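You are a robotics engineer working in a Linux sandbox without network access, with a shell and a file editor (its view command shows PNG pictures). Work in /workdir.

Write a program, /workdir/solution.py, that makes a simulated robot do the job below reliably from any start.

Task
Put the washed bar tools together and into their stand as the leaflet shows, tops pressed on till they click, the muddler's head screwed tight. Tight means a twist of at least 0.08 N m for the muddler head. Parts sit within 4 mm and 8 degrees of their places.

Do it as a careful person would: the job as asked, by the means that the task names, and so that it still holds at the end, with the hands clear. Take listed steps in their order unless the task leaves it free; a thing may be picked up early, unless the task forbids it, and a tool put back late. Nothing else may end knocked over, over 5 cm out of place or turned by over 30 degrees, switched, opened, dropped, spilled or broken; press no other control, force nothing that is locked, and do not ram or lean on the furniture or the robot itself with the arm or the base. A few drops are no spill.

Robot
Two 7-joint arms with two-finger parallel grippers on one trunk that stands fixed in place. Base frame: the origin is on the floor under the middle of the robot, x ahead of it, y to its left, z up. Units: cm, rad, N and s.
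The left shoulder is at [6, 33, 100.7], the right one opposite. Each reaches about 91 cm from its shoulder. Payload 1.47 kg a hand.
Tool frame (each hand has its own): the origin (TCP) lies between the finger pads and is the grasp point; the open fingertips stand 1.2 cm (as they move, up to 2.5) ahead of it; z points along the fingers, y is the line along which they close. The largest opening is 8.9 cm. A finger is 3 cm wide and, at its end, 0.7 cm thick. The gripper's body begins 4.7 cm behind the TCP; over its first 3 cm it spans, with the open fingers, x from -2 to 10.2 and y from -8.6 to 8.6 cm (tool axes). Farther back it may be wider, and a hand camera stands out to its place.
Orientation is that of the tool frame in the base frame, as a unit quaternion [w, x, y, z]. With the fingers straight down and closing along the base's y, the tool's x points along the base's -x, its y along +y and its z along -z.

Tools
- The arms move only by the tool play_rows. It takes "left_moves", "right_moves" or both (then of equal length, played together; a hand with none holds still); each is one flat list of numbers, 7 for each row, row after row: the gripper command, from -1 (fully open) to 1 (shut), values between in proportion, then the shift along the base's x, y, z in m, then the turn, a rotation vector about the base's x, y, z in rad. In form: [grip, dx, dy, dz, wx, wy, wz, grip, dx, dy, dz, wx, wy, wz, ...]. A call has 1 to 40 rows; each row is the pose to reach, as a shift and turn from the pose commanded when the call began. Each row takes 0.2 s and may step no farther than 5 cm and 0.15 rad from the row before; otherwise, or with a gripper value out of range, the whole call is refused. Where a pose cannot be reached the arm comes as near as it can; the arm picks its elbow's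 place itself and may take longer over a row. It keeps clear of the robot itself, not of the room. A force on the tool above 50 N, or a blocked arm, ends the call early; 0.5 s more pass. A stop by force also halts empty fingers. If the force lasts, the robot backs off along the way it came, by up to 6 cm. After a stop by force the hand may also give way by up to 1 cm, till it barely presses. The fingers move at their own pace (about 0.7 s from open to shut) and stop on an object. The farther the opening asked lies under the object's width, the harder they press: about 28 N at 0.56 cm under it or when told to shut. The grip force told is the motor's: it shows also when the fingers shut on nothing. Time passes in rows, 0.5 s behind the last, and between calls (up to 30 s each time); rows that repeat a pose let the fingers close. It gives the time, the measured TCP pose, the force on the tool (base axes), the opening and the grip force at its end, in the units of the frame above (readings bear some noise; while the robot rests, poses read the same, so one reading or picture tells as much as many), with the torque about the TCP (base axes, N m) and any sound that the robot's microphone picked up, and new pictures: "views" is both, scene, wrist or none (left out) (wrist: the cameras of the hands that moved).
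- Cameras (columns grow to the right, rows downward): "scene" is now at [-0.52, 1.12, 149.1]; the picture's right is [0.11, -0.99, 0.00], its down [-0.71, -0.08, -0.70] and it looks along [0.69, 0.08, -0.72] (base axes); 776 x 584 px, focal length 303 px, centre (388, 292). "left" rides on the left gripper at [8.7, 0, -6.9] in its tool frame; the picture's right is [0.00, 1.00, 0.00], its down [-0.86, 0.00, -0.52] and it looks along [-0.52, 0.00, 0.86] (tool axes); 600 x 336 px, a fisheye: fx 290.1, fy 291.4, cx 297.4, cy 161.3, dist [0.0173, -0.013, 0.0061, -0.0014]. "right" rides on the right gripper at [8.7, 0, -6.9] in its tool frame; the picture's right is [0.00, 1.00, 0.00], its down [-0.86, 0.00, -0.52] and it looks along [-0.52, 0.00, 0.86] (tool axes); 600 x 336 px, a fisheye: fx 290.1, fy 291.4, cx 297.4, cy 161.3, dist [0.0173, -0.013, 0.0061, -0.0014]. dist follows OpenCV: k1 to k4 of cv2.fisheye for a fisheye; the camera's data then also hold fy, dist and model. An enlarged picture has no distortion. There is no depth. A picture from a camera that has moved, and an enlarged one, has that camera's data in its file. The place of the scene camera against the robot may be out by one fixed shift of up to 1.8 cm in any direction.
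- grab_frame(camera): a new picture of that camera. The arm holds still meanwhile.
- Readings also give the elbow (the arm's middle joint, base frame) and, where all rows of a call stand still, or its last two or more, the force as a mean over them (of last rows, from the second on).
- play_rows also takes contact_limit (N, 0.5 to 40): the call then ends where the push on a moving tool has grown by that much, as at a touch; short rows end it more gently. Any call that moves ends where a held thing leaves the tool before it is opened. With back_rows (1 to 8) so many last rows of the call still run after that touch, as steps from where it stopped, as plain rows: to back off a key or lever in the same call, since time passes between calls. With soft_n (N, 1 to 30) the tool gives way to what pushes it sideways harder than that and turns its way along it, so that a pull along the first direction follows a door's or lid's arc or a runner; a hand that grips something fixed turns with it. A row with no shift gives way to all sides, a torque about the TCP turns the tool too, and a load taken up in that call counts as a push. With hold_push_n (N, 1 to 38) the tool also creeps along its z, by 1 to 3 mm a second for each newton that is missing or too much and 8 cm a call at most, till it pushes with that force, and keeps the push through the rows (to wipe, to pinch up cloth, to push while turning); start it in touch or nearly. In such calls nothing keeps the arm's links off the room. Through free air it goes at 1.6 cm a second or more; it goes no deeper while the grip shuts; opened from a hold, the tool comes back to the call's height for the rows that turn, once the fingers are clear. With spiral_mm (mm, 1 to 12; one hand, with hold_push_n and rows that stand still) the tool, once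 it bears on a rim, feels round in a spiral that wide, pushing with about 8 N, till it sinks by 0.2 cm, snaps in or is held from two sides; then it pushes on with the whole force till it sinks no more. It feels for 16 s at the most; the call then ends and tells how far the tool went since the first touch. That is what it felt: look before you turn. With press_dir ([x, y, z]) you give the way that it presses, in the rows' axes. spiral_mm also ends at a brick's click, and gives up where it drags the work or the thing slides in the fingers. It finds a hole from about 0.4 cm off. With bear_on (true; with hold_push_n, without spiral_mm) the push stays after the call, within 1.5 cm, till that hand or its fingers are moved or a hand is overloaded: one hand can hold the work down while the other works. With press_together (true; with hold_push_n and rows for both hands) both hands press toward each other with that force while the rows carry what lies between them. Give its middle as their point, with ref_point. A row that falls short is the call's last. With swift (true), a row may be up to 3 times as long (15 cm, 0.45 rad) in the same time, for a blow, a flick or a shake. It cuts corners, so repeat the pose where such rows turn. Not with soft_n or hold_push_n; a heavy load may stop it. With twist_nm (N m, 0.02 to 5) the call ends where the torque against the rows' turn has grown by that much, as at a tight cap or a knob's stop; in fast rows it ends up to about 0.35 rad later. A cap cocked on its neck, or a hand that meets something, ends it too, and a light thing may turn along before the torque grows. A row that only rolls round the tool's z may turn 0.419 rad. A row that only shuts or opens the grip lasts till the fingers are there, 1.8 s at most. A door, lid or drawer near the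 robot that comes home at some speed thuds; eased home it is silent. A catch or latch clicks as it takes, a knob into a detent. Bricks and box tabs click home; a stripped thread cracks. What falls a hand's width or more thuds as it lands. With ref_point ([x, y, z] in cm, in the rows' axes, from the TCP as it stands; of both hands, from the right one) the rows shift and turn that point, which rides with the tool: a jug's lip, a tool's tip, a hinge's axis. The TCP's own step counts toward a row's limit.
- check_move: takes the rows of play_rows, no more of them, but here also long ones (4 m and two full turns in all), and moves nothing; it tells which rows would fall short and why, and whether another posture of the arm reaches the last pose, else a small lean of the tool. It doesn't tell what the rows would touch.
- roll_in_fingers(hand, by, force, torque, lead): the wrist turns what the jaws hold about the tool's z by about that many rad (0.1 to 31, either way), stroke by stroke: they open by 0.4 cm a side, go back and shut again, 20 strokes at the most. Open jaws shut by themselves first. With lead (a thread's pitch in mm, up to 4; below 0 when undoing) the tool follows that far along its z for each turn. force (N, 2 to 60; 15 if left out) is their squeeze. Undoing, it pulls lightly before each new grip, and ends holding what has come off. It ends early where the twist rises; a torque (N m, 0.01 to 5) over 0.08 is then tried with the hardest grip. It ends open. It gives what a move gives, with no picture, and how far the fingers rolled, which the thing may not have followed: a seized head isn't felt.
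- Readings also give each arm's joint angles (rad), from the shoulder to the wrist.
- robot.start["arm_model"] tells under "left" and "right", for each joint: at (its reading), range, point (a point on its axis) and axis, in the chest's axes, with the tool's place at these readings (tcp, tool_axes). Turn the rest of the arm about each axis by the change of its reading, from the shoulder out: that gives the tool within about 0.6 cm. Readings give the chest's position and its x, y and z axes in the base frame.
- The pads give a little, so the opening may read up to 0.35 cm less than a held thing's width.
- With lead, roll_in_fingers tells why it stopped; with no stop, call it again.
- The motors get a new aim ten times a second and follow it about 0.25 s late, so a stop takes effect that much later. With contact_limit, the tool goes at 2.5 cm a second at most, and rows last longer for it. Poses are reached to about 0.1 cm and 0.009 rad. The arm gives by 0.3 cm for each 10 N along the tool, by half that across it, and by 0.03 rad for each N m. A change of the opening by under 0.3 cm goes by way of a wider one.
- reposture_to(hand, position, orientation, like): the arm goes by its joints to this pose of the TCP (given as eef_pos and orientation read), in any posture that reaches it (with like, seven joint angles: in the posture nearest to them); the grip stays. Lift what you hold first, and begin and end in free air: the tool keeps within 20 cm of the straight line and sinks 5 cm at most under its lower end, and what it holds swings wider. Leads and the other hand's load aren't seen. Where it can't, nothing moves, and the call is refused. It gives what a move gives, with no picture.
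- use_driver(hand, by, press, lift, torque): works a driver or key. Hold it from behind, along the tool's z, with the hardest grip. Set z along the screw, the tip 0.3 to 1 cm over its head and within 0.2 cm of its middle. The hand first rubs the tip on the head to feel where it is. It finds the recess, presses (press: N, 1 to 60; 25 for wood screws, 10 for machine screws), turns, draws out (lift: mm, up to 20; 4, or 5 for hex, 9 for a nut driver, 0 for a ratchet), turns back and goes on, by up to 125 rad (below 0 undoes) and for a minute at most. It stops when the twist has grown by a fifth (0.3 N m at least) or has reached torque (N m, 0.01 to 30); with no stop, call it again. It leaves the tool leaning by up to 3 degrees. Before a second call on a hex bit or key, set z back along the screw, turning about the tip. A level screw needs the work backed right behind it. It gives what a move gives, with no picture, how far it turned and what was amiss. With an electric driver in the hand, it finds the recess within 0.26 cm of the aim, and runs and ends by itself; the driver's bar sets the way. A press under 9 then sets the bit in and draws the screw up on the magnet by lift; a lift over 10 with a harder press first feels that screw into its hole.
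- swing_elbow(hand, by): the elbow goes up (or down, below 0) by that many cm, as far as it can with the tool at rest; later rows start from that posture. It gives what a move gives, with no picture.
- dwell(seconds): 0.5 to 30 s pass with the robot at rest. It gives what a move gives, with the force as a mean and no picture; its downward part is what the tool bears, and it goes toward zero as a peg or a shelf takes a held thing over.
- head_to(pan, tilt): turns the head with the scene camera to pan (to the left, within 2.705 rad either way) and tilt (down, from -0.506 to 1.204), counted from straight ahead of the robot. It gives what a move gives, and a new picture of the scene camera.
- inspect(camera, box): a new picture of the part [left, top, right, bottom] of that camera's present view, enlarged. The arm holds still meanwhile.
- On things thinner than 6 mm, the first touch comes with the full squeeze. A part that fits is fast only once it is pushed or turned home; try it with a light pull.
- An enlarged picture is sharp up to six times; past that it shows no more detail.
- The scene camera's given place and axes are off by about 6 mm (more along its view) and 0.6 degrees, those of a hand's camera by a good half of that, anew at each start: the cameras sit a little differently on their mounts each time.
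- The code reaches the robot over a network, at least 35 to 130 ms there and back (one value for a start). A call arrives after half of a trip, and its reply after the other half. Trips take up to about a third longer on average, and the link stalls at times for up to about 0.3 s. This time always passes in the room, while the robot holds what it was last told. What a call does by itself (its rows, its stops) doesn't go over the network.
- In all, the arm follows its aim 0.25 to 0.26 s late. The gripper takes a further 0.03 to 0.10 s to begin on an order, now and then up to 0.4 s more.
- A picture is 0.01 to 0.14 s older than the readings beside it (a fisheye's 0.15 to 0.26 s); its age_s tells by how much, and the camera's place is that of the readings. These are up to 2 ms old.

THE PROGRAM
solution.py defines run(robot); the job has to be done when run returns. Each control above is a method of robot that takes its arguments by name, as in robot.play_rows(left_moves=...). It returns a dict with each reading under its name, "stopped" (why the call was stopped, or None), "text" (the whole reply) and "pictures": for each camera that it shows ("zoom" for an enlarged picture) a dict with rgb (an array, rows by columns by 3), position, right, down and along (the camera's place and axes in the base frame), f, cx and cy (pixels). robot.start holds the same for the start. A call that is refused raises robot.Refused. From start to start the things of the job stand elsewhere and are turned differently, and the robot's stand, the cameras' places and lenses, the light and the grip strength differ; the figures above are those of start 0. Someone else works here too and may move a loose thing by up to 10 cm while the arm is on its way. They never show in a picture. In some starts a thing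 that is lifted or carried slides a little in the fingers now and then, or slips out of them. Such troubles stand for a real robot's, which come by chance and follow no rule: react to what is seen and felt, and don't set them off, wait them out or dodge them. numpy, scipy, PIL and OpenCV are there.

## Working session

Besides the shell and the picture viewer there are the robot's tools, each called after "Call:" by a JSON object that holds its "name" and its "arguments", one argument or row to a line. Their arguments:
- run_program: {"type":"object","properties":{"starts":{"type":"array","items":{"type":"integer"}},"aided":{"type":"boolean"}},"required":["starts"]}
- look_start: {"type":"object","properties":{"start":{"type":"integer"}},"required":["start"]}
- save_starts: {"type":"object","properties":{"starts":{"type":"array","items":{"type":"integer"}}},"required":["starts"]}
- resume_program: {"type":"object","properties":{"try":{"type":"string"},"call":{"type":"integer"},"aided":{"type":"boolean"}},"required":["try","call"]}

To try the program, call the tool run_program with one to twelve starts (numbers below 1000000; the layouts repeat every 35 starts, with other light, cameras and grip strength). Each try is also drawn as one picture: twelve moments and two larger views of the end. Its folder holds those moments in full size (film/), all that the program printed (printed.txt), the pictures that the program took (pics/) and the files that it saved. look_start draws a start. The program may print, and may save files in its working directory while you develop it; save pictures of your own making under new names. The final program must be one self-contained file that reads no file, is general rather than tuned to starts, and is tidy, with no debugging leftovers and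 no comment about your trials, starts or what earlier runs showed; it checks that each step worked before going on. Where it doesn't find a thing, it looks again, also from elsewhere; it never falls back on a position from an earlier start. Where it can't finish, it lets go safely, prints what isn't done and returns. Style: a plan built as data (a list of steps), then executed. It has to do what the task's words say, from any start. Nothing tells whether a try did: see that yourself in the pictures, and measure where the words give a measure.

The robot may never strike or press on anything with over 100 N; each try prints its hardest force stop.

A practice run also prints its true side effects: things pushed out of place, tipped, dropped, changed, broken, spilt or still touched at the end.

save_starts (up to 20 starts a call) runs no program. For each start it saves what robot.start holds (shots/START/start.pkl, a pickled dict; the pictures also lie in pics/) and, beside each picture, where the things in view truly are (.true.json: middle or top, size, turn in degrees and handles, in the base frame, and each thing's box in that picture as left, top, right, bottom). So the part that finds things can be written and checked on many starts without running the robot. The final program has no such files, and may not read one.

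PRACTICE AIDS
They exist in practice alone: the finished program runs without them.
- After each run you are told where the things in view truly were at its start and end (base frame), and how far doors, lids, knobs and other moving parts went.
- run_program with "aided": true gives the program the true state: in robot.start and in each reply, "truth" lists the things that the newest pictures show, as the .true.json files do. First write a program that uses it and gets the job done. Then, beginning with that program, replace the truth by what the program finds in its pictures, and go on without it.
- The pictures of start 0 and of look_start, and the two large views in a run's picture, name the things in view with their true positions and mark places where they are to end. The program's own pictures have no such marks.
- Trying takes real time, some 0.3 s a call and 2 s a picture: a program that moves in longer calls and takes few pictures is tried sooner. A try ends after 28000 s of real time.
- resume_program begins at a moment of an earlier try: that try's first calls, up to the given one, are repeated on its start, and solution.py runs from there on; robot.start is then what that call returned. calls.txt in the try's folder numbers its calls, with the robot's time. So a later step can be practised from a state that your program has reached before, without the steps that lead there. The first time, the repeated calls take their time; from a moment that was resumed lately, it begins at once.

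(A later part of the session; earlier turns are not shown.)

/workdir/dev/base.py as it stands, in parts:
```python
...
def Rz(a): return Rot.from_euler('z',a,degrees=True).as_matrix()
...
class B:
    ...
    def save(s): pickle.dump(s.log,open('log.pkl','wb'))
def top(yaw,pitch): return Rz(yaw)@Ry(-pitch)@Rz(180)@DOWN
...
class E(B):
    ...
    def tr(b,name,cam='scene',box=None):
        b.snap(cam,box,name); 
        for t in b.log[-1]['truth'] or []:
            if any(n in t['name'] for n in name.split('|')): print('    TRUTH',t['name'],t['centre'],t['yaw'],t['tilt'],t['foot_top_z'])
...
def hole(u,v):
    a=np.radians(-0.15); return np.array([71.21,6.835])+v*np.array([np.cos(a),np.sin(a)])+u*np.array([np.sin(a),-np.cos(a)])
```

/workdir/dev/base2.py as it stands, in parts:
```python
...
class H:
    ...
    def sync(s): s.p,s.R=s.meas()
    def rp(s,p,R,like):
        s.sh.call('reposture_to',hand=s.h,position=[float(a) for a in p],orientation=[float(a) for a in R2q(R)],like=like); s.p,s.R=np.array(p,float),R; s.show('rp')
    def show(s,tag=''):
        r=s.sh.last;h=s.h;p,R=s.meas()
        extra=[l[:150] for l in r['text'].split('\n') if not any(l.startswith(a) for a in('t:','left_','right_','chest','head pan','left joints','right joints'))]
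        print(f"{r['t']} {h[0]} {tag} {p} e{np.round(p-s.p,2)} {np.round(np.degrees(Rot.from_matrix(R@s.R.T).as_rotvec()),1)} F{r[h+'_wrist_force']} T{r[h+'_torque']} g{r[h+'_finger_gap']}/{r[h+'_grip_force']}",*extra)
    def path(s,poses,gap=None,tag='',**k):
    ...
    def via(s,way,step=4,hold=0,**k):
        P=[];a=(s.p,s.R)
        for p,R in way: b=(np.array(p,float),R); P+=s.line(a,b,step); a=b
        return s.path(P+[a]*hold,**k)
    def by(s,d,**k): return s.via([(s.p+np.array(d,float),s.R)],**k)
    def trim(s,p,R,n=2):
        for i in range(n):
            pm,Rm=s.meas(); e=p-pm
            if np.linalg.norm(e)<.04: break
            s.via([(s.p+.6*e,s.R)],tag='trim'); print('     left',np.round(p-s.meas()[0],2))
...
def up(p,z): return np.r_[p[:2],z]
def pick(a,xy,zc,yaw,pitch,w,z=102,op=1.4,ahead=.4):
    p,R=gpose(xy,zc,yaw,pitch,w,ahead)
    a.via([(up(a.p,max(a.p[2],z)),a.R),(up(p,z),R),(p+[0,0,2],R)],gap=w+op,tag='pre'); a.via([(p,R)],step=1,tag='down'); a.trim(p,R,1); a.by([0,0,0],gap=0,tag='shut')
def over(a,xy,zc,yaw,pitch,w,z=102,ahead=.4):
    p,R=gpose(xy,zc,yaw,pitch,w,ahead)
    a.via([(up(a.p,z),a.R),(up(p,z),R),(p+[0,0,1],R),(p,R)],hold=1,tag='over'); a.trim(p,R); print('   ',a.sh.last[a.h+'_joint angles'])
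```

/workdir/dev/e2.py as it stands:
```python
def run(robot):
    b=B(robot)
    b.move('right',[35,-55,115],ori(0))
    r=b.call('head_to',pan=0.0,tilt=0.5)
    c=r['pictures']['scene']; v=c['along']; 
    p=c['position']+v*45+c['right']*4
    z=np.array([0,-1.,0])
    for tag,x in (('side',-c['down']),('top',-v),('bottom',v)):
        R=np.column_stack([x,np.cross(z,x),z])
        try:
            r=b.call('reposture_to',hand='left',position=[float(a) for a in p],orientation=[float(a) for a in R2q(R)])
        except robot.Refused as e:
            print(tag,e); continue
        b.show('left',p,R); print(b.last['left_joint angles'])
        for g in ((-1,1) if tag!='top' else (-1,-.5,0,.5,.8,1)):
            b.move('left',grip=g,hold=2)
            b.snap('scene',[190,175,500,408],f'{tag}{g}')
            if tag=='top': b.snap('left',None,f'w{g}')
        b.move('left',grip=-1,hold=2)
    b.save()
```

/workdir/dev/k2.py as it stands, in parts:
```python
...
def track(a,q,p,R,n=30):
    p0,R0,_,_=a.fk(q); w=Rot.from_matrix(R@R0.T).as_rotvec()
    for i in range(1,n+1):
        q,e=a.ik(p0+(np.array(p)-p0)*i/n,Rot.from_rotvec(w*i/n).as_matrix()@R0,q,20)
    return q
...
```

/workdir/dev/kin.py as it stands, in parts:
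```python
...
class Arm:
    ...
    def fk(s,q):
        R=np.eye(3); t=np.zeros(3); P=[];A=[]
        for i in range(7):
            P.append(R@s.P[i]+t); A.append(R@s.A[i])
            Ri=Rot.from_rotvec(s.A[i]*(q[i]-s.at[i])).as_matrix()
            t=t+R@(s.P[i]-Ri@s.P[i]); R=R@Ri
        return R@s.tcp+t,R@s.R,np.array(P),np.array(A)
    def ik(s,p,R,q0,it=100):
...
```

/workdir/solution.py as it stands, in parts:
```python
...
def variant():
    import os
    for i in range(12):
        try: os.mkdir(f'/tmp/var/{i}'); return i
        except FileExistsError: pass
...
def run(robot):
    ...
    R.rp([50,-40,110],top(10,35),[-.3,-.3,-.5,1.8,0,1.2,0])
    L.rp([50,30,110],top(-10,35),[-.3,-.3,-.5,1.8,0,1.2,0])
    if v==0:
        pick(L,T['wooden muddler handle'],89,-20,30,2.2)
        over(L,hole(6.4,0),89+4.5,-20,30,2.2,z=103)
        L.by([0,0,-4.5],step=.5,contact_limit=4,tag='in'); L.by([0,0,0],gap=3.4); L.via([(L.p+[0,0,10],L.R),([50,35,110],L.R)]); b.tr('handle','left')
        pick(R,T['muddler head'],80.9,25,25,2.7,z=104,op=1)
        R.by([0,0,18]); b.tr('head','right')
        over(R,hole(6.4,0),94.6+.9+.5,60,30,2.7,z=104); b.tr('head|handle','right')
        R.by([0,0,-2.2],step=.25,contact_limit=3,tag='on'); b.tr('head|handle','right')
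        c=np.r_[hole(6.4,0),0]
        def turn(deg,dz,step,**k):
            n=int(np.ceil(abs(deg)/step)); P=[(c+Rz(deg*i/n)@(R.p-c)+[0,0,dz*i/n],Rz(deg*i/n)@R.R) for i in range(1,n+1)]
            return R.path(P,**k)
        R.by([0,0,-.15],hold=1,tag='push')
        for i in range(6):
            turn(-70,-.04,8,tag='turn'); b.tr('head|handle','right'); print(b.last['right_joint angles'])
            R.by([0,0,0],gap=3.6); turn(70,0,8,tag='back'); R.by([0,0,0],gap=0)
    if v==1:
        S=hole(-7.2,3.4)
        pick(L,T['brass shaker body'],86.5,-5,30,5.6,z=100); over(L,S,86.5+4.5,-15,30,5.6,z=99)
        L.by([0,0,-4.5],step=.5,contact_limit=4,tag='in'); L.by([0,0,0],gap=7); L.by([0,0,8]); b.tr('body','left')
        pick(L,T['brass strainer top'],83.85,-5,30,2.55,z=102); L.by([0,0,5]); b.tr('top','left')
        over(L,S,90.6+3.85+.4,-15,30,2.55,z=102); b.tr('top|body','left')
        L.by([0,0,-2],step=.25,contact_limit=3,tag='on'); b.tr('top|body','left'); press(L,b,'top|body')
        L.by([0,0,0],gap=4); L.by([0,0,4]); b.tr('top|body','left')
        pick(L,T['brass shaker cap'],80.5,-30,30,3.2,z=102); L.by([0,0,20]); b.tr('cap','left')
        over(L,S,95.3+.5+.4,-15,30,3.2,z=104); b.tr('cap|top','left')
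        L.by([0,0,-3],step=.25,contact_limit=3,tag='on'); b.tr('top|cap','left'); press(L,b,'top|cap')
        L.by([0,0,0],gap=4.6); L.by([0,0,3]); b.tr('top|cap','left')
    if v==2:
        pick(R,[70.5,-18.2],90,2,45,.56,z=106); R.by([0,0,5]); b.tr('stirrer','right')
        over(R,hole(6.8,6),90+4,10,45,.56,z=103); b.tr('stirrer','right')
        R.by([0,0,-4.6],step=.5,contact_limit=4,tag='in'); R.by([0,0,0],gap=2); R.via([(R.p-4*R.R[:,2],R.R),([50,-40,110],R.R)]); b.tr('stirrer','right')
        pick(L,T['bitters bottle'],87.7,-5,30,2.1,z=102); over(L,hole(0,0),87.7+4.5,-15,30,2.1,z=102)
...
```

```bash
cd /workdir; cat runs/009_start70/printed.txt | cut -c1-200 | tail -32; cat runs/009_start0/printed.txt | cut -c1-200 | sed -n 20,50p
```

```text
49.3 r pre [ 54.67 -15.98  89.01] e[ 0.04  0.1  -0.05] [ 0.2 -0.  -0.2] F[0.2, 0.1, -0.3] T[-0.04, -0.01, -0.01] g3.0/0.0
50.2 r down [ 54.63 -15.99  87.03] e[-0.    0.09 -0.03] [ 0.2  0.1 -0.2] F[-0.1, -0.4, 0.1] T[-0.03, 0.03, 0.03] g3.0/0.1
51.2 r trim [ 54.79 -16.06  87.05] e[ 0.16  0.07 -0.03] [ 0.2 -0.  -0.2] F[-0.1, -0.2, 0.0] T[0.0, -0.02, 0.0] g3.0/0.0
     left [-0.16 -0.02  0.01]
52.2 r shut [ 54.78 -16.06  87.04] e[ 0.15  0.07 -0.04] [ 0.2 -0.  -0.2] F[0.6, 0.0, 0.6] T[0.0, -0.02, 0.02] g2.09/27.7
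53.3 r  [ 54.59 -16.15  99.18] e[-0.04 -0.02  0.1 ] [ 0.2  0.1 -0.2] F[0.1, -0.3, 0.0] T[0.01, 0.01, 0.05] g2.09/27.3
56.9 r over [71.59  6.97 95.55] e[ 0.07 -0.01  0.09] [-0.2  0.1 -0.2] F[0.2, -0.5, -0.2] T[0.0, -0.01, 0.0] g2.09/27.5
57.7 r trim [71.6   6.96 95.56] e[ 0.13 -0.02  0.16] [-0.2  0.1 -0.3] F[0.1, 0.9, -0.7] T[0.01, -0.01, -0.02] g2.09/27.7
     left [-0.08  0.02 -0.1 ]
58.5 r trim [71.63  6.96 95.42] e[ 0.21 -0.03  0.08] [-0.2  0.1 -0.3] F[0.8, -0.4, 0.1] T[0.03, 0.0, -0.02] g2.09/27.6
     left [-0.11  0.02  0.04]
    [0.255, 1.011, 0.742, 0.815, -0.737, 1.155, 0.368]
    TRUTH bitters bottle [71.1, 6.7, 85.6] -86.0 0 [80.8, 90.4]
60.1 r on [71.57  6.98 95.05] e[0. 0. 0.] [0. 0. 0.] F[0.5, 0.2, 0.2] T[0.02, -0.04, -0.04] g2.09/27.8 stopped in row 4 (right hand): the force on the tool changed by as much as was asked; the command
61.1 r press [71.57  7.07 95.06] e[0.   0.09 0.16] [ 0.2 -0.1 -0.1] F[0.2, 0.4, 1.4] T[0.02, -0.03, 0.0] g2.09/27.7
62.1 r press [71.57  7.08 95.05] e[0.  0.1 0.3] [ 0.2 -0.2  0. ] F[-0.2, 0.0, 3.5] T[0.01, -0.01, 0.01] g2.09/27.9
63.1 r press [71.57  7.05 95.05] e[0.   0.07 0.45] [ 0.3 -0.2 -0.1] F[0.5, 0.6, 5.6] T[0.04, 0.03, 0.0] g2.09/27.3
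64.1 r press [71.58  7.04 95.05] e[0.01 0.06 0.6 ] [ 0.3 -0.3 -0.1] F[-0.7, 0.2, 7.0] T[0.0, 0.01, -0.01] g2.09/28.0
65.0 r press [71.59  7.03 95.05] e[0.02 0.05 0.75] [ 0.4 -0.4 -0.1] F[-0.7, 0.7, 8.6] T[0.03, 0.03, -0.02] g2.09/27.9
66.0 r press [71.6   7.03 95.05] e[0.03 0.05 0.9 ] [ 0.4 -0.4 -0.1] F[0.7, -0.8, 9.2] T[0.02, 0.04, -0.01] g2.09/27.9
67.2 r press [71.63  7.1  95.05] e[0.06 0.12 1.05] [ 0.5 -0.5 -0. ] F[-1.9, -0.4, 10.5] T[-0.01, 0.03, 0.04] g2.09/27.6
68.1 r press [71.59  7.06 95.04] e[0.02 0.08 1.19] [ 0.6 -0.5 -0. ] F[-1.0, -0.7, 11.4] T[0.0, 0.09, -0.01] g2.09/28.2
69.1 r press [71.59  7.05 95.04] e[0.02 0.07 1.34] [ 0.6 -0.7 -0. ] F[-0.6, 0.4, 12.8] T[0.02, 0.01, 0.0] g2.09/28.2
70.1 r press [71.6   7.06 95.04] e[0.03 0.08 1.49] [ 0.7 -0.8 -0.2] F[-1.7, -0.9, 14.9] T[-0.02, 0.03, 0.0] g2.09/27.5
71.1 r press [71.6   7.05 95.03] e[0.03 0.07 1.63] [ 0.7 -0.9 -0.2] F[-1.3, -0.7, 15.1] T[0.0, 0.02, -0.02] g2.09/27.7
72.1 r press [71.66  7.08 94.83] e[0.09 0.1  1.58] [ 0.8 -0.8 -0.1] F[-1.4, 0.1, 16.6] T[0.05, 0.07, 0.0] g2.09/27.6
73.1 r press [71.68  7.08 94.83] e[0.11 0.1  1.73] [ 0.8 -0.9 -0.1] F[-1.8, -1.1, 18.4] T[-0.01, 0.06, 0.02] g2.09/27.9
74.1 r press [71.65  7.08 94.82] e[0.08 0.1  1.87] [ 1.  -1.  -0.1] F[-1.5, -1.2, 18.7] T[-0.03, 0.08, -0.02] g2.09/27.8
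    TRUTH bitters bottle [71.2, 6.7, 85.6] -86.0 0 [80.8, 90.4]
75.6 r  [71.69  7.07 94.8 ] e[0.12 0.09 1.85] [ 0.8 -0.9 -0.1] F[-0.5, 0.0, -0.1] T[-0.01, -0.01, 0.01] g3.18/0.1
76.4 r  [71.51  6.82 96.72] e[-0.06 -0.16 -0.23] [ 0.2  0.1 -0.1] F[0.2, 0.1, -0.7] T[-0.01, -0.01, 0.0] g3.18/0.1
    TRUTH bitters bottle [71.2, 6.7, 85.6] -86.0 0 [80.8, 90.4]
28.9 r down [58.57 -8.4  83.83] e[ 0.07 -0.05  0.  ] [-0.1 -0.1  0.1] F[0.3, 0.9, -0.1] T[0.0, -0.01, 0.0] g3.68/0.1 heard: thud
29.7 r trim [58.56 -8.4  83.84] e[ 0.1  -0.09  0.02] [-0.1 -0.1  0.1] F[-0.4, 0.2, -0.1] T[0.04, 0.04, 0.01] g3.68/0.0
     left [-0.06  0.05 -0.01]
30.7 r shut [58.56 -8.4  83.85] e[ 0.1  -0.09  0.03] [-0.1 -0.1  0.1] F[-0.6, -0.6, 0.1] T[0.01, 0.0, -0.03] g2.62/27.7
32.2 r  [ 58.5   -8.38 101.97] e[ 0.04 -0.07  0.15] [-0.1  0.   0.1] F[0.9, 0.0, -0.2] T[0.05, 0.04, -0.01] g2.62/28.5
    TRUTH muddler head [58.6, -8.3, 99.5] 62.0 0 [98.2, 100.9]
34.9 r over [70.95  0.11 98.9 ] e[-0.06 -0.01 -0.04] [ 0.  -0.1 -0. ] F[-0.7, -1.3, -0.2] T[0.04, -0.01, -0.02] g2.62/28.3
35.7 r trim [71.08  0.13 98.95] e[ 0.03  0.01 -0.01] [ 0.  -0.1 -0. ] F[-0.2, 0.6, -0.1] T[0.0, 0.03, -0.03] g2.62/27.5
     left [-0.07 -0.01 -0.01]
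36.5 r trim [70.94  0.1  98.92] e[-0.07 -0.02 -0.04] [ 0.  -0.1 -0. ] F[-0.7, 0.6, -0.2] T[0.0, 0.0, -0.01] g2.62/28.1
     left [0.07 0.02 0.02]
    [0.019, 0.668, 0.552, 1.312, -0.033, 0.801, -0.634]
    TRUTH wooden muddler handle [71.1, 0.4, 87.7] -72.0 0 [80.8, 94.6]
    TRUTH muddler head [71.1, 0.4, 96.5] 97.0 5 [95.0, 98.0]
38.2 r on [71.12  0.13 98.46] e[0. 0. 0.] [0. 0. 0.] F[-0.4, -0.2, 1.4] T[0.0, 0.02, 0.0] g2.62/27.5 stopped in row 5 (right hand): the force on the tool changed by as much as was asked; the commanded
    TRUTH wooden muddler handle [71.2, 0.4, 87.7] -72.0 0 [80.8, 94.6]
    TRUTH muddler head [71.3, 0.4, 96.0] 97.0 5 [94.5, 97.5]
39.2 r push [71.12  0.13 98.44] e[0.   0.   0.13] [-0.   0.3 -0.1] F[-0.7, -0.8, 3.1] T[-0.02, 0.01, -0.03] g2.62/28.1
41.6 r turn [70.73  0.33 98.43] e[-0.15 -0.07  0.16] [-0.   0.1 -0.1] F[-0.2, 0.1, 2.6] T[0.01, -0.01, -0.02] g2.62/27.5
    TRUTH wooden muddler handle [71.2, 0.5, 87.7] -84.0 1 [80.8, 94.6]
    TRUTH muddler head [71.0, 0.3, 96.0] 27.0 5 [94.5, 97.5]
[0.618, 0.632, -0.082, 1.269, -0.393, 0.88, 0.935]
42.6 r  [70.69  0.44 98.26] e[-0.19  0.04 -0.01] [ 0.   0.1 -0.3] F[0.1, -0.2, 0.2] T[0.0, -0.01, -0.02] g3.53/0.0
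45.2 r back [71.01  0.16 98.34] e[-0.11  0.03  0.07] [-0.1  0.  -0.3] F[-0.4, 0.0, 0.0] T[0.02, 0.02, 0.0] g3.53/0.0
46.1 r  [71.01  0.13 98.3 ] e[-0.11  0.    0.03] [-0.1  0.2  0.3] F[-1.0, 0.4, 0.0] T[-0.03, 0.02, 0.02] g2.68/27.7
48.5 r turn [70.76  0.43 98.3 ] e[-0.12  0.03  0.07] [0.2 0.1 0.1] F[0.0, 0.0, 1.0] T[0.11, 0.04, -0.03] g2.68/28.2
    TRUTH wooden muddler handle [71.2, 0.4, 87.7] -154.0 1 [80.8, 94.6]
    TRUTH muddler head [71.1, 0.4, 95.1] -75.0 1 [93.7, 96.4]
[0.627, 0.634, -0.094, 1.274, -0.382, 0.869, 0.925]
49.6 r  [70.72  0.35 98.21] e[-0.16 -0.05 -0.02] [ 0.3 -0.   0.2] F[0.0, 0.1, -1.2] T[0.02, 0.0, -0.01] g3.55/0.1
52.2 r back [70.91  0.12 98.28] e[-0.21 -0.01  0.05] [ 0.1 -0.1  0.2] F[-0.2, 0.0, 0.5] T[0.03, -0.03, -0.01] g3.55/0.1
```

```bash
cd /workdir/dev; cat > col.py <<'E'
from base import *
TIPG=[0,1,2.2,4.5,6.7,8.9]; TIPZ=[2.45,2.55,2.55,2.45,2.0,1.2]
def bar(a,b,hw,ht,side):
    a,b=np.array(a,float),np.array(b,float); d=b-a; L=np.linalg.norm(d); d/=L; s=np.array(side,float)
    return (a+b)/2,np.column_stack([s,np.cross(d,s),d]),np.array([hw,ht,L/2])
def box(lo,hi): lo,hi=np.array(lo,float),np.array(hi,float); return (lo+hi)/2,np.eye(3),(hi-lo)/2
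def hand(g):
    tip=np.interp(g,TIPG,TIPZ); zc=np.interp(g,[0,2.2,4.5,6.7,8.9],[-3.7,-4.1,-4.6,-5.6,-6.9]); yc=np.interp(g,[0,2.2,4.5,6.7,8.9],[5.1,6.2,7.2,7.9,8.6])
    B=[]
    for s in(1,-1):
        B.append(bar([0,s*(g/2+.45),tip],[0,s*(g/2+.45),tip-2],1.5,.45,[1,0,0]))
        B.append(bar([0,s*(g/2+.75),tip-2],[0,s*(g/2+.75),tip-5],1.5,.75,[1,0,0]))
        B.append(bar([0,s*(g/2+1),tip-4.5],[0,s*(yc-.3),zc-.3],.9,.6,[1,0,0]))
        B.append(bar([0,s*(yc-.6),zc],[0,s*4.3,-9.5],.9,.6,[1,0,0]))
    B+=[box([-2.3,-5.1,-8],[2.3,5.1,-4.7]),box([-3.7,-5.1,-16],[3.7,5.1,-8]),box([-5.8,-1.6,-12.2],[-3,1.6,-8.1]),box([7.4,-1.7,-10],[11.1,1.7,-6.4]),bar([3.7,0,-12.5],[9.2,0,-9],1.2,1,[0,1,0]),box([-3.8,-3.8,-29],[3.8,5.5,-16])]
    return [np.array(x) for x in zip(*B)]
def sdf(H,p,R,P):
    C,A,S=H; Q=(P-p)@R; D=np.abs(np.einsum('nbi,bij->nbj',Q[:,None]-C,A))-S
    return (np.linalg.norm(np.maximum(D,0),axis=2)+np.minimum(D.max(2),0)).min(1)
def skin(H,p,R,st=.8):
    out=[]
    for c,a,s in zip(*H):
        g=np.stack(np.meshgrid(*[np.linspace(-x,x,int(2*x/st)+2) for x in s]),-1).reshape(-1,3); g=g[(np.abs(np.abs(g)-s)<1e-6).any(1)]; out.append(c+g@a.T)
    return p+np.vstack(out)@R.T
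def rev(xy,z0,prof,st=.4):
    prof=np.array(prof,float); out=[]
    for z in np.linspace(prof[0,0],prof[-1,0],int(prof[-1,0]/st)+2):
        r=np.interp(z,*prof.T); a=np.linspace(0,2*np.pi,int(6.3*r/st)+3); out.append(np.c_[xy[0]+r*np.cos(a),xy[1]+r*np.sin(a),0*a+z0+z])
    return np.vstack(out)
def gpose(xy,zc,yaw,pitch,w,ahead=.4):
    R=top(yaw,pitch); tip=np.interp(w,TIPG,TIPZ); f=np.array([np.cos(np.radians(yaw)),np.sin(np.radians(yaw)),0])
    return np.r_[xy,zc]-ahead*f-R@[-1.5,0,tip],R
if __name__=='__main__':
    h=lambda u,v:np.array([v,-(u-6.4)])
    W=np.vstack([rev(h(-7.2,3.4),80.8,[(0,2.3),(11,2.9),(13,1.6),(15.5,1.6)]),rev(h(0,0),80.8,[(0,1.9),(5.7,1.9),(7.6,1.05),(10.6,1.05),(10.7,.4),(13,.3)]),rev(h(12.2,0),80.8,[(0,.83),(7.9,.83),(8,1.7),(9.2,1.7),(11.3,1.1),(12.6,.2)])]+[rev(h(u,6),80.8,[(0,.6),(15,.8),(15.1,1.4),(18.7,1.5)]) for u in(6.8,12.2)]+[rev(h(0,6),80.8,[(0,.6),(9,.6),(11.5,2.5),(14,1)])])
    X,Y=np.meshgrid(np.arange(-8.2,7.8,.7),np.arange(-8.2,17.4,.7)); W=np.vstack([W,np.c_[X.ravel(),Y.ravel(),0*X.ravel()+84]])
    Hs=hand(3.6)
    for sp in(15,25,35): print('screwer',sp,[(y,round(sdf(Hs,*gpose([0,0],93.7,y,sp,2.7),W).min(),1)) for y in range(-60,130,15)])
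    for hp in(55,65,75,85):
      for zc in(85,86.5,88):
        for hy in(-40,-20,0):
            p,R=gpose([0,0],zc,hy,hp,2.2,ahead=-.3 if hp<70 else -.8); c=sdf(hand(3.2),p,R,W).min(); S=skin(hand(2.2),p,R); S=S[(S[:,2]>92)&(np.hypot(S[:,0],S[:,1])<22)]
            print(hp,zc,hy,'world %.1f'%c,'low %.1f'%skin(hand(2.2),p,R)[:,2].min(),*[' '.join('%4.1f'%sdf(Hs,*gpose([0,0],93.7,y,sp,2.7),S).min() for y in range(-15,106,20))+' |' for sp in(20,35)])
E
python3 col.py
```

```text
screwer 15 [(-60, np.float64(0.8)), (-45, np.float64(1.2)), (-30, np.float64(1.8)), (-15, np.float64(2.4)), (0, np.float64(2.6)), (15, np.float64(2.1)), (30, np.float64(1.5)), (45, np.float64(0.9)), (60, np.float64(0.6)), (75, np.float64(-0.2)), (90, np.float64(-0.5)), (105, np.float64(-0.4)), (120, np.float64(0.5))]
screwer 25 [(-60, np.float64(1.1)), (-45, np.float64(1.4)), (-30, np.float64(1.9)), (-15, np.float64(2.4)), (0, np.float64(2.6)), (15, np.float64(2.2)), (30, np.float64(1.6)), (45, np.float64(1.2)), (60, np.float64(0.4)), (75, np.float64(0.4)), (90, np.float64(-0.3)), (105, np.float64(-0.6)), (120, np.float64(-0.5))]
screwer 35 [(-60, np.float64(1.3)), (-45, np.float64(1.5)), (-30, np.float64(2.0)), (-15, np.float64(2.6)), (0, np.float64(2.6)), (15, np.float64(2.3)), (30, np.float64(1.7)), (45, np.float64(1.3)), (60, np.float64(0.5)), (75, np.float64(-0.2)), (90, np.float64(-0.2)), (105, np.float64(-0.6)), (120, np.float64(-0.6))]
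55 85 -40 world -0.6 low 85.0 -1.6 -1.6 -1.6 -1.6 -1.2 -0.7 -0.7 | -1.3 -1.2 -0.9 -0.7 -0.7 -0.7 -0.0 |
55 85 -20 world 0.0 low 85.0 -1.5 -1.6 -1.6 -1.6 -1.6 -1.2 -0.7 | -1.2 -1.3 -1.2 -0.9 -0.7 -0.7 -0.7 |
55 85 0 world 1.0 low 85.0 -1.6 -1.5 -1.6 -1.6 -1.6 -1.6 -1.2 | -1.3 -1.2 -1.3 -1.2 -0.9 -0.7 -0.7 |
55 86.5 -40 world -0.6 low 86.5 -1.6 -1.6 -1.6 -1.6 -1.6 -1.2 -1.0 | -1.6 -1.6 -1.3 -0.3 -0.3  0.0  0.3 |
55 86.5 -20 world 0.4 low 86.5 -1.6 -1.6 -1.6 -1.6 -1.6 -1.6 -1.2 | -1.6 -1.6 -1.6 -1.3 -0.3 -0.3  0.0 |
55 86.5 0 world 1.0 low 86.5 -1.6 -1.6 -1.6 -1.6 -1.6 -1.6 -1.6 | -1.6 -1.6 -1.6 -1.6 -1.3 -0.3 -0.3 |
55 88 -40 world -0.6 low 88.0 -1.6 -1.6 -1.6 -1.6 -1.5 -1.5 -1.1 | -1.6 -1.6 -1.4 -0.4  0.2  0.3  0.3 |
55 88 -20 world 0.7 low 88.0 -1.6 -1.6 -1.6 -1.6 -1.6 -1.5 -1.5 | -1.6 -1.6 -1.6 -1.4 -0.4  0.2  0.3 |
55 88 0 world 1.1 low 88.0 -1.6 -1.6 -1.6 -1.6 -1.6 -1.6 -1.5 | -1.6 -1.6 -1.6 -1.6 -1.4 -0.4  0.2 |
65 85 -40 world -0.6 low 85.0 -0.6 -0.8 -0.9 -0.4 -0.6  0.0  0.6 | -1.6 -1.6 -1.0 -0.5  0.0  0.6  1.3 |
65 85 -20 world 0.8 low 85.0 -0.2 -0.6 -0.8 -0.9 -0.4 -0.6  0.0 | -1.5 -1.6 -1.6 -1.0 -0.5  0.0  0.6 |
65 85 0 world 1.0 low 85.0 -0.4 -0.2 -0.6 -0.8 -0.9 -0.4 -0.6 | -1.6 -1.5 -1.6 -1.6 -1.0 -0.5  0.0 |
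65 86.5 -40 world -0.6 low 86.5 -1.6 -1.6 -1.6 -1.4 -1.0 -0.2  0.4 | -1.6 -1.5 -1.3 -0.5  0.4  1.2  2.0 |
65 86.5 -20 world 0.8 low 86.5 -1.2 -1.6 -1.6 -1.6 -1.4 -1.0 -0.2 | -1.6 -1.6 -1.5 -1.3 -0.5  0.4  1.2 |
65 86.5 0 world 1.0 low 86.5 -1.4 -1.2 -1.6 -1.6 -1.6 -1.4 -1.0 | -1.6 -1.6 -1.6 -1.5 -1.3 -0.5  0.4 |
65 88 -40 world -0.6 low 88.0 -1.6 -1.6 -1.6 -1.6 -1.2 -0.2  0.7 | -1.7 -1.6 -1.2 -0.4  0.6  1.3  1.6 |
65 88 -20 world 1.2 low 88.0 -1.5 -1.6 -1.6 -1.6 -1.6 -1.2 -0.2 | -1.6 -1.7 -1.6 -1.2 -0.4  0.6  1.3 |
65 88 0 world 1.2 low 88.0 -1.6 -1.5 -1.6 -1.6 -1.6 -1.6 -1.2 | -1.7 -1.6 -1.7 -1.6 -1.2 -0.4  0.6 |
75 85 -40 world -0.6 low 83.6  0.7  0.2 -0.4 -0.4 -0.1  1.1  2.0 | -0.4 -0.6 -0.6 -0.5  1.0  2.0  2.4 |
75 85 -20 world 0.6 low 83.6  1.1  0.7  0.2 -0.4 -0.4 -0.1  1.1 | -0.4 -0.4 -0.6 -0.6 -0.5  1.0  2.0 |
75 85 0 world 1.0 low 83.6  0.8  1.1  0.7  0.2 -0.4 -0.4 -0.1 | -0.3 -0.4 -0.4 -0.6 -0.6 -0.5  1.0 |
75 86.5 -40 world -0.6 low 85.1 -0.4 -0.6 -0.7 -0.5 -0.2  1.0  2.2 | -1.4 -1.5 -0.8 -0.4  1.2  2.4  3.0 |
75 86.5 -20 world 0.9 low 85.1  0.3 -0.4 -0.6 -0.7 -0.5 -0.2  1.0 | -1.2 -1.4 -1.5 -0.8 -0.4  1.2  2.4 |
75 86.5 0 world 1.0 low 85.1  0.1  0.3 -0.4 -0.6 -0.7 -0.5 -0.2 | -1.4 -1.2 -1.4 -1.5 -0.8 -0.4  1.2 |
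75 88 -40 world -0.5 low 86.6 -1.0 -1.4 -1.4 -0.7 -0.2  0.6  2.1 | -1.6 -1.5 -1.3 -0.4  1.0  2.0  2.5 |
75 88 -20 world 1.0 low 86.6 -0.7 -1.0 -1.4 -1.4 -0.7 -0.2  0.6 | -1.6 -1.6 -1.5 -1.3 -0.4  1.0  2.0 |
75 88 0 world 1.1 low 86.6 -0.8 -0.7 -1.0 -1.4 -1.4 -0.7 -0.2 | -1.7 -1.6 -1.6 -1.5 -1.3 -0.4  1.0 |
85 85 -40 world -0.6 low 81.6  2.8  2.1  1.5  1.6  2.3  3.4  3.8 |  0.9  0.8  0.7  1.5  3.0  3.9  4.1 |
85 85 -20 world -0.2 low 81.6  3.7  2.8  2.1  1.5  1.6  2.3  3.4 |  1.4  0.9  0.8  0.7  1.5  3.0  3.9 |
85 85 0 world 0.9 low 81.6  3.3  3.7  2.8  2.1  1.5  1.6  2.3 |  1.4  1.4  0.9  0.8  0.7  1.5  3.0 |
85 86.5 -40 world -0.8 low 83.1  2.0  0.9  0.3  0.4  1.2  3.0  4.0 | -0.0 -0.4 -0.3  0.5  2.5  4.0  4.2 |
85 86.5 -20 world 0.8 low 83.1  2.3  2.0  0.9  0.3  0.4  1.2  3.0 | -0.1 -0.0 -0.4 -0.3  0.5  2.5  4.0 |
85 86.5 0 world 1.2 low 83.1  2.3  2.3  2.0  0.9  0.3  0.4  1.2 | -0.1 -0.1 -0.0 -0.4 -0.3  0.5  2.5 |
85 88 -40 world -0.6 low 84.6  0.9  0.6  0.1  0.1  0.8  2.6  3.5 | -0.6 -0.8 -0.5  0.0  2.5  4.0  4.2 |
85 88 -20 world 1.1 low 84.6  0.8  0.9  0.6  0.1  0.1  0.8  2.6 | -1.1 -0.6 -0.8 -0.5  0.0  2.5  4.0 |
85 88 0 world 1.2 low 84.6  0.8  0.8  0.9  0.6  0.1  0.1  0.8 | -0.9 -1.1 -0.6 -0.8 -0.5  0.0  2.5 |
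```

View /workdir/runs/009_start35/film.png

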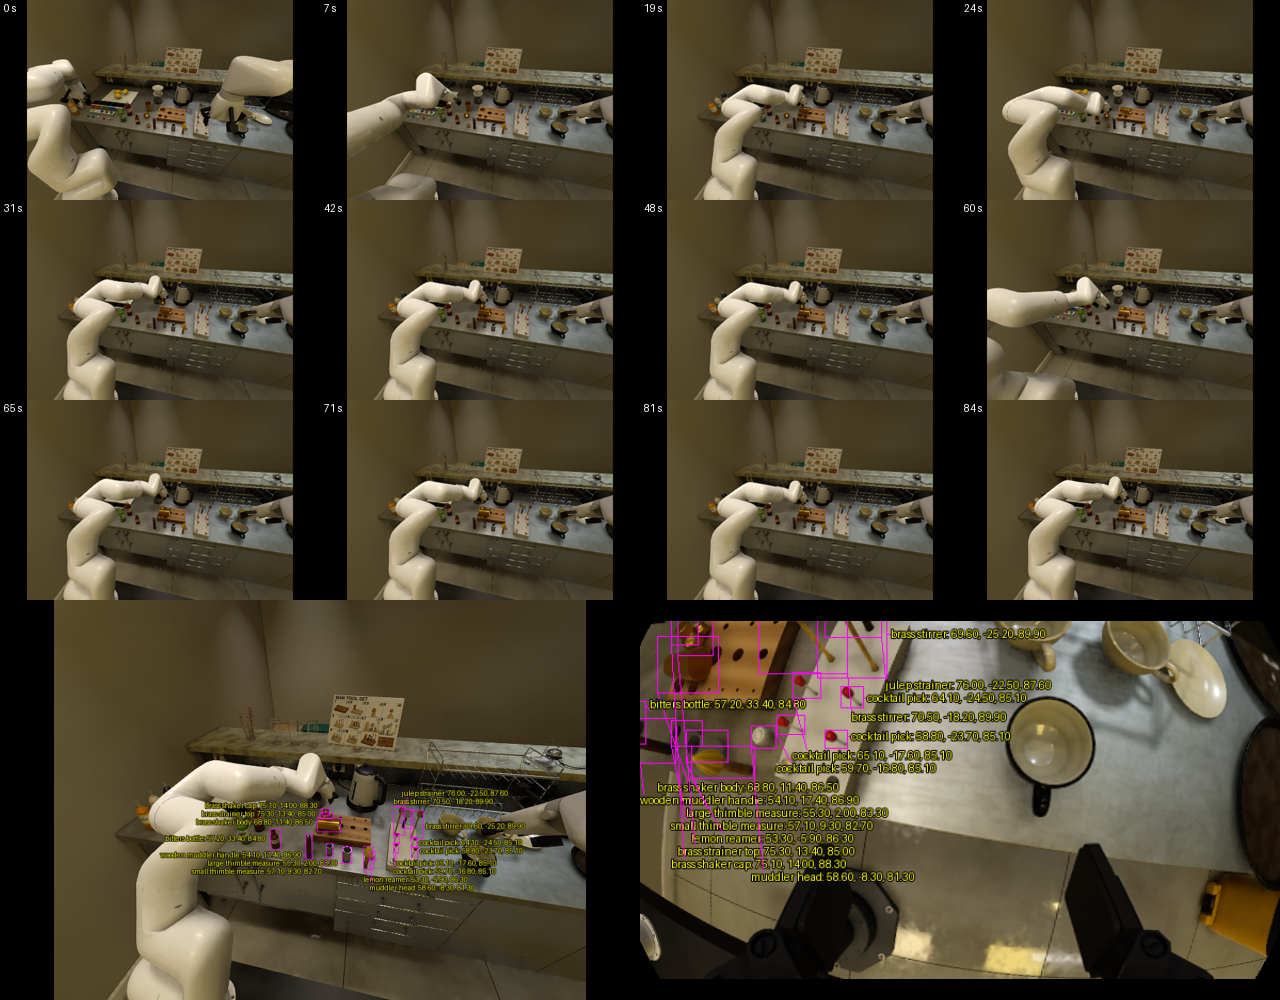

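```bash
cd /workdir/dev; cat > e8.py <<'E'
def variant():
    import os
    for i in range(12):
        try: os.mkdir(f'/tmp/var/{i}'); return i
        except FileExistsError: pass
class Lost(Exception): pass
def put(a,xy,zc,yaw,pitch,w,lift=4.5,z=102,op=1.2):
    over(a,xy,zc+lift,yaw,pitch,w,z=z)
    if a.sh.last[a.h+'_finger_gap']<w*.3: raise Lost()
    a.by([0,0,-lift+.5],step=.5,contact_limit=4,tag='in'); a.by([0,0,0],gap=w+op); a.via([(up(a.p,z+4),a.R)])
def spiral(a,f,mm=3):
    k=dict(spiral_mm=mm) if mm else {}
    a.path([(a.p,a.R)]*(3 if mm else 10),hold_push_n=f,press_dir=[0,0,-1],tag='spiral',**k); print(a.sh.last['text'].split('\n')[-1]); a.sync()
def run(robot):
    b=E(robot)
    try: run2(robot,b)
    except Lost: print('LOST')
    b.save()
def run2(robot,b):
    L=H(robot,'left',b); R=H(robot,'right',b); v=variant(); print('variant',v)
    T={t['name']:np.array(t['centre'][:2]) for t in robot.start['truth']}
    R.rp([50,-40,110],top(10,35),[-.3,-.3,-.5,1.8,0,1.2,0])
    L.rp([50,30,110],top(-10,35),[-.3,-.3,-.5,1.8,0,1.2,0])
    if v%4==0:
        pick(R,T['lemon reamer'],87.3,10,30,3.4); put(R,hole(12.2,0),87.3,25,30,3.4); b.tr('reamer','right'); R.via([([50,-30,110],R.R)])
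        pick(L,T['wooden muddler handle'],89,-20,30,2.2); put(L,hole(6.4,0),89,-20,30,2.2,z=103)
        pick(L,T['small thimble measure'],83.3,-20,30,2.6); put(L,hole(-3,-5.8),83.3+1,-20,30,2.6,lift=3.5+.2)
        pick(L,T['large thimble measure'],84,-20,30,3.4); put(L,hole(-8.2,-5.2),84+.5,-20,30,3.4,lift=4); b.tr('thimble|handle','left')
        L.via([([50,30,110],L.R)])
        pick(R,T['muddler head'],80.7,25,20,2.7,z=104,op=1); R.via([(up(R.p,104),R.R),([55,-30,108],R.R)])
        p,Rh=gpose(hole(6.4,0),87.2,-5,88,2.2,ahead=-1)
        L.rp(up(p-8*Rh[:,2],104),Rh,[-0.08,0.72,0.66,1.9,-2.99,0.9,2.64]); print(b.last['left_joint angles'])
        L.via([(p-8*Rh[:,2],Rh)],gap=3.4); L.via([(p,Rh)],contact_limit=4); L.trim(p,Rh); L.by([0,0,0],gap=0); print(b.last['left_joint angles']); b.tr('handle','left')
        over(R,hole(6.4,0),94.6+.7+.4,10,20,2.7,z=106); b.tr('head|handle','left'); b.tr('head|handle','scene',[330,180,490,340])
        R.by([0,0,-1.8],step=.25,contact_limit=3,tag='on'); b.tr('head|handle','left'); spiral(R,6); b.tr('head|handle','left')
        c=np.r_[hole(6.4,0),0]
        def turn(deg,dz,step,**k):
            n=int(np.ceil(abs(deg)/step)); P=[(c+Rz(deg*i/n)@(R.p-c)+[0,0,dz*i/n],Rz(deg*i/n)@R.R) for i in range(1,n+1)]
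            return R.path(P,**k)
        R.by([0,0,0],gap=3.6); p,Rs=gpose(hole(6.4,0),93.9,45,20,2.7); R.via([(p,Rs)])
        for i in range(22):
            R.by([0,0,0],gap=0)
            r=turn(-70,-.05,7,tag='turn',twist_nm=.15); L.show(); b.tr('head|handle','left',[200,100,400,300])
            if r['stopped']:
                for j in range(12): turn(-3,0,1.5,hold=0,tag='tight') if 0 else turn(-3,0,1.5,tag='tight'); L.show()
                b.tr('head|handle','left'); break
            R.by([0,0,0],gap=3.6); R.via([(p,Rs)],tag='back')
        R.by([0,0,0],gap=3.6); R.by([0,0,6]); b.tr('head|handle','left')
    if v%4==1:
        S=hole(-7.2,3.4)
        pick(L,T['brass shaker body'],86.5,-5,30,5.6,z=100); put(L,S,86.5,-15,30,5.6); b.tr('body','left')
        pick(L,T['brass strainer top'],83.85,-5,30,2.55,z=102); L.by([0,0,5]); b.tr('top','left')
        over(L,S,90.6+3.85+.4,-15,30,2.55,z=102); b.tr('top|body','left')
        L.by([0,0,-2],step=.25,contact_limit=3,tag='on'); b.tr('top|body','left')
        for f in(6,12,18,24,30,36): spiral(L,f,0); b.tr('top|body','left',[200,100,400,300])
        L.by([0,0,0],gap=4); L.by([0,0,4]); b.tr('top|body','left')
        pick(L,T['brass shaker cap'],80.5,-30,30,3.2,z=102); L.by([0,0,20]); b.tr('cap','left')
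        over(L,S,95+.5+.4,-15,30,3.2,z=104); b.tr('cap|top','left')
        L.by([0,0,-3],step=.25,contact_limit=3,tag='on'); b.tr('top|cap','left')
        for f in(6,12,18,24,30,36): spiral(L,f,0); b.tr('top|cap','left',[200,100,400,300])
        L.by([0,0,0],gap=4.6); L.by([0,0,3]); b.tr('top|cap','left')
    if v%4==2:
        pick(L,T['bitters bottle'],87.7,-5,30,2.1,z=102); put(L,hole(0,0),87.7,-15,30,2.1); b.tr('bottle','left')
        L.via([([50,35,110],L.R)])
        R.via([([50,-20,105],top(-10,20))])
        pick(R,[54.3,-16.02],84.15,-10,20,2.04,z=102,op=1,ahead=.2); R.by([0,0,12]); b.tr('x','right',[200,100,400,300]); b.tr('x','scene',[420,200,520,300])
        over(R,hole(0,0),90.4+.15+2,25,20,2.04,z=102,ahead=.2); b.tr('bottle','right',[200,100,400,300]);  b.tr('x','scene',[340,200,440,300])
        R.by([0,0,-3],step=.25,contact_limit=3,tag='on'); spiral(R,10); b.tr('bottle','right',[200,100,400,300])
        for f in(14,18,24,30,36): spiral(R,f,0)
        R.by([0,0,0],gap=3.2); R.by([0,0,4]); b.tr('bottle','right',[200,100,400,300])
    if v%4==3:
        PK=[t['centre'][:2] for t in robot.start['truth'] if 'pick' in t['name']]; PK.sort()
        for xy,u in zip(PK[:2],(2,5.6)):
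            pick(R,xy,86.3,-8,35,.32,op=1.8); R.by([0,0,8]); b.tr('pick','right',[200,100,400,300])
            over(R,hole(u,-6.2),86.3+3.8,-8,35,.32); b.tr('pick','right',[200,100,400,300]); R.by([0,0,-3.4],step=.5,contact_limit=3,tag='in'); R.by([0,0,0],gap=2); R.by([0,0,8]); b.tr('pick','right')
        pick(R,T['julep strainer'],85.5,-8,60,1.1,op=1.5); R.by([0,0,8]); b.tr('julep','right')
        put(R,hole(0,6),85.5,0,60,1.1,z=104); b.tr('julep','right')
E
cat base.py base2.py e8.py > ../solution.py; rm -rf /tmp/var; mkdir /tmp/var; python3 - <<'E'
import sys; sys.path.insert(0,'/workdir/dev')
from k2 import *
from col import gpose
a=A['left']; p,R=gpose(hole(6.4,0),87.2,-5,88,2.2,ahead=-1); print(p)
q,e=a.ik(np.r_[(p-8*R[:,2])[:2],104],R,[-0.08,0.72,0.66,1.9,-2.99,0.9,2.64]); print(q.round(2),e)
q=track(a,q,p-8*R[:,2],R); q=track(a,q,p,R); print(q.round(2),a.fk(q)[2].round(0),a.fk(q)[0])
E
```

```text
[69.7028406   0.56541541 88.78807996]
[-0.09  0.24  0.82  2.16 -2.38  0.99  2.47] 4.0468031365930614e-06
[ 0.05  0.79  0.63  1.9  -2.7   1.21  2.51] [[  6.  33. 101.]
 [  6.  33. 101.]
 [ 27.  32. 121.]
 [ 30.  29. 118.]
 [ 46.   7.  96.]
 [ 46.   7.  96.]
 [ 55.   2.  89.]] [69.70198231  0.56697474 88.78791472]
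```

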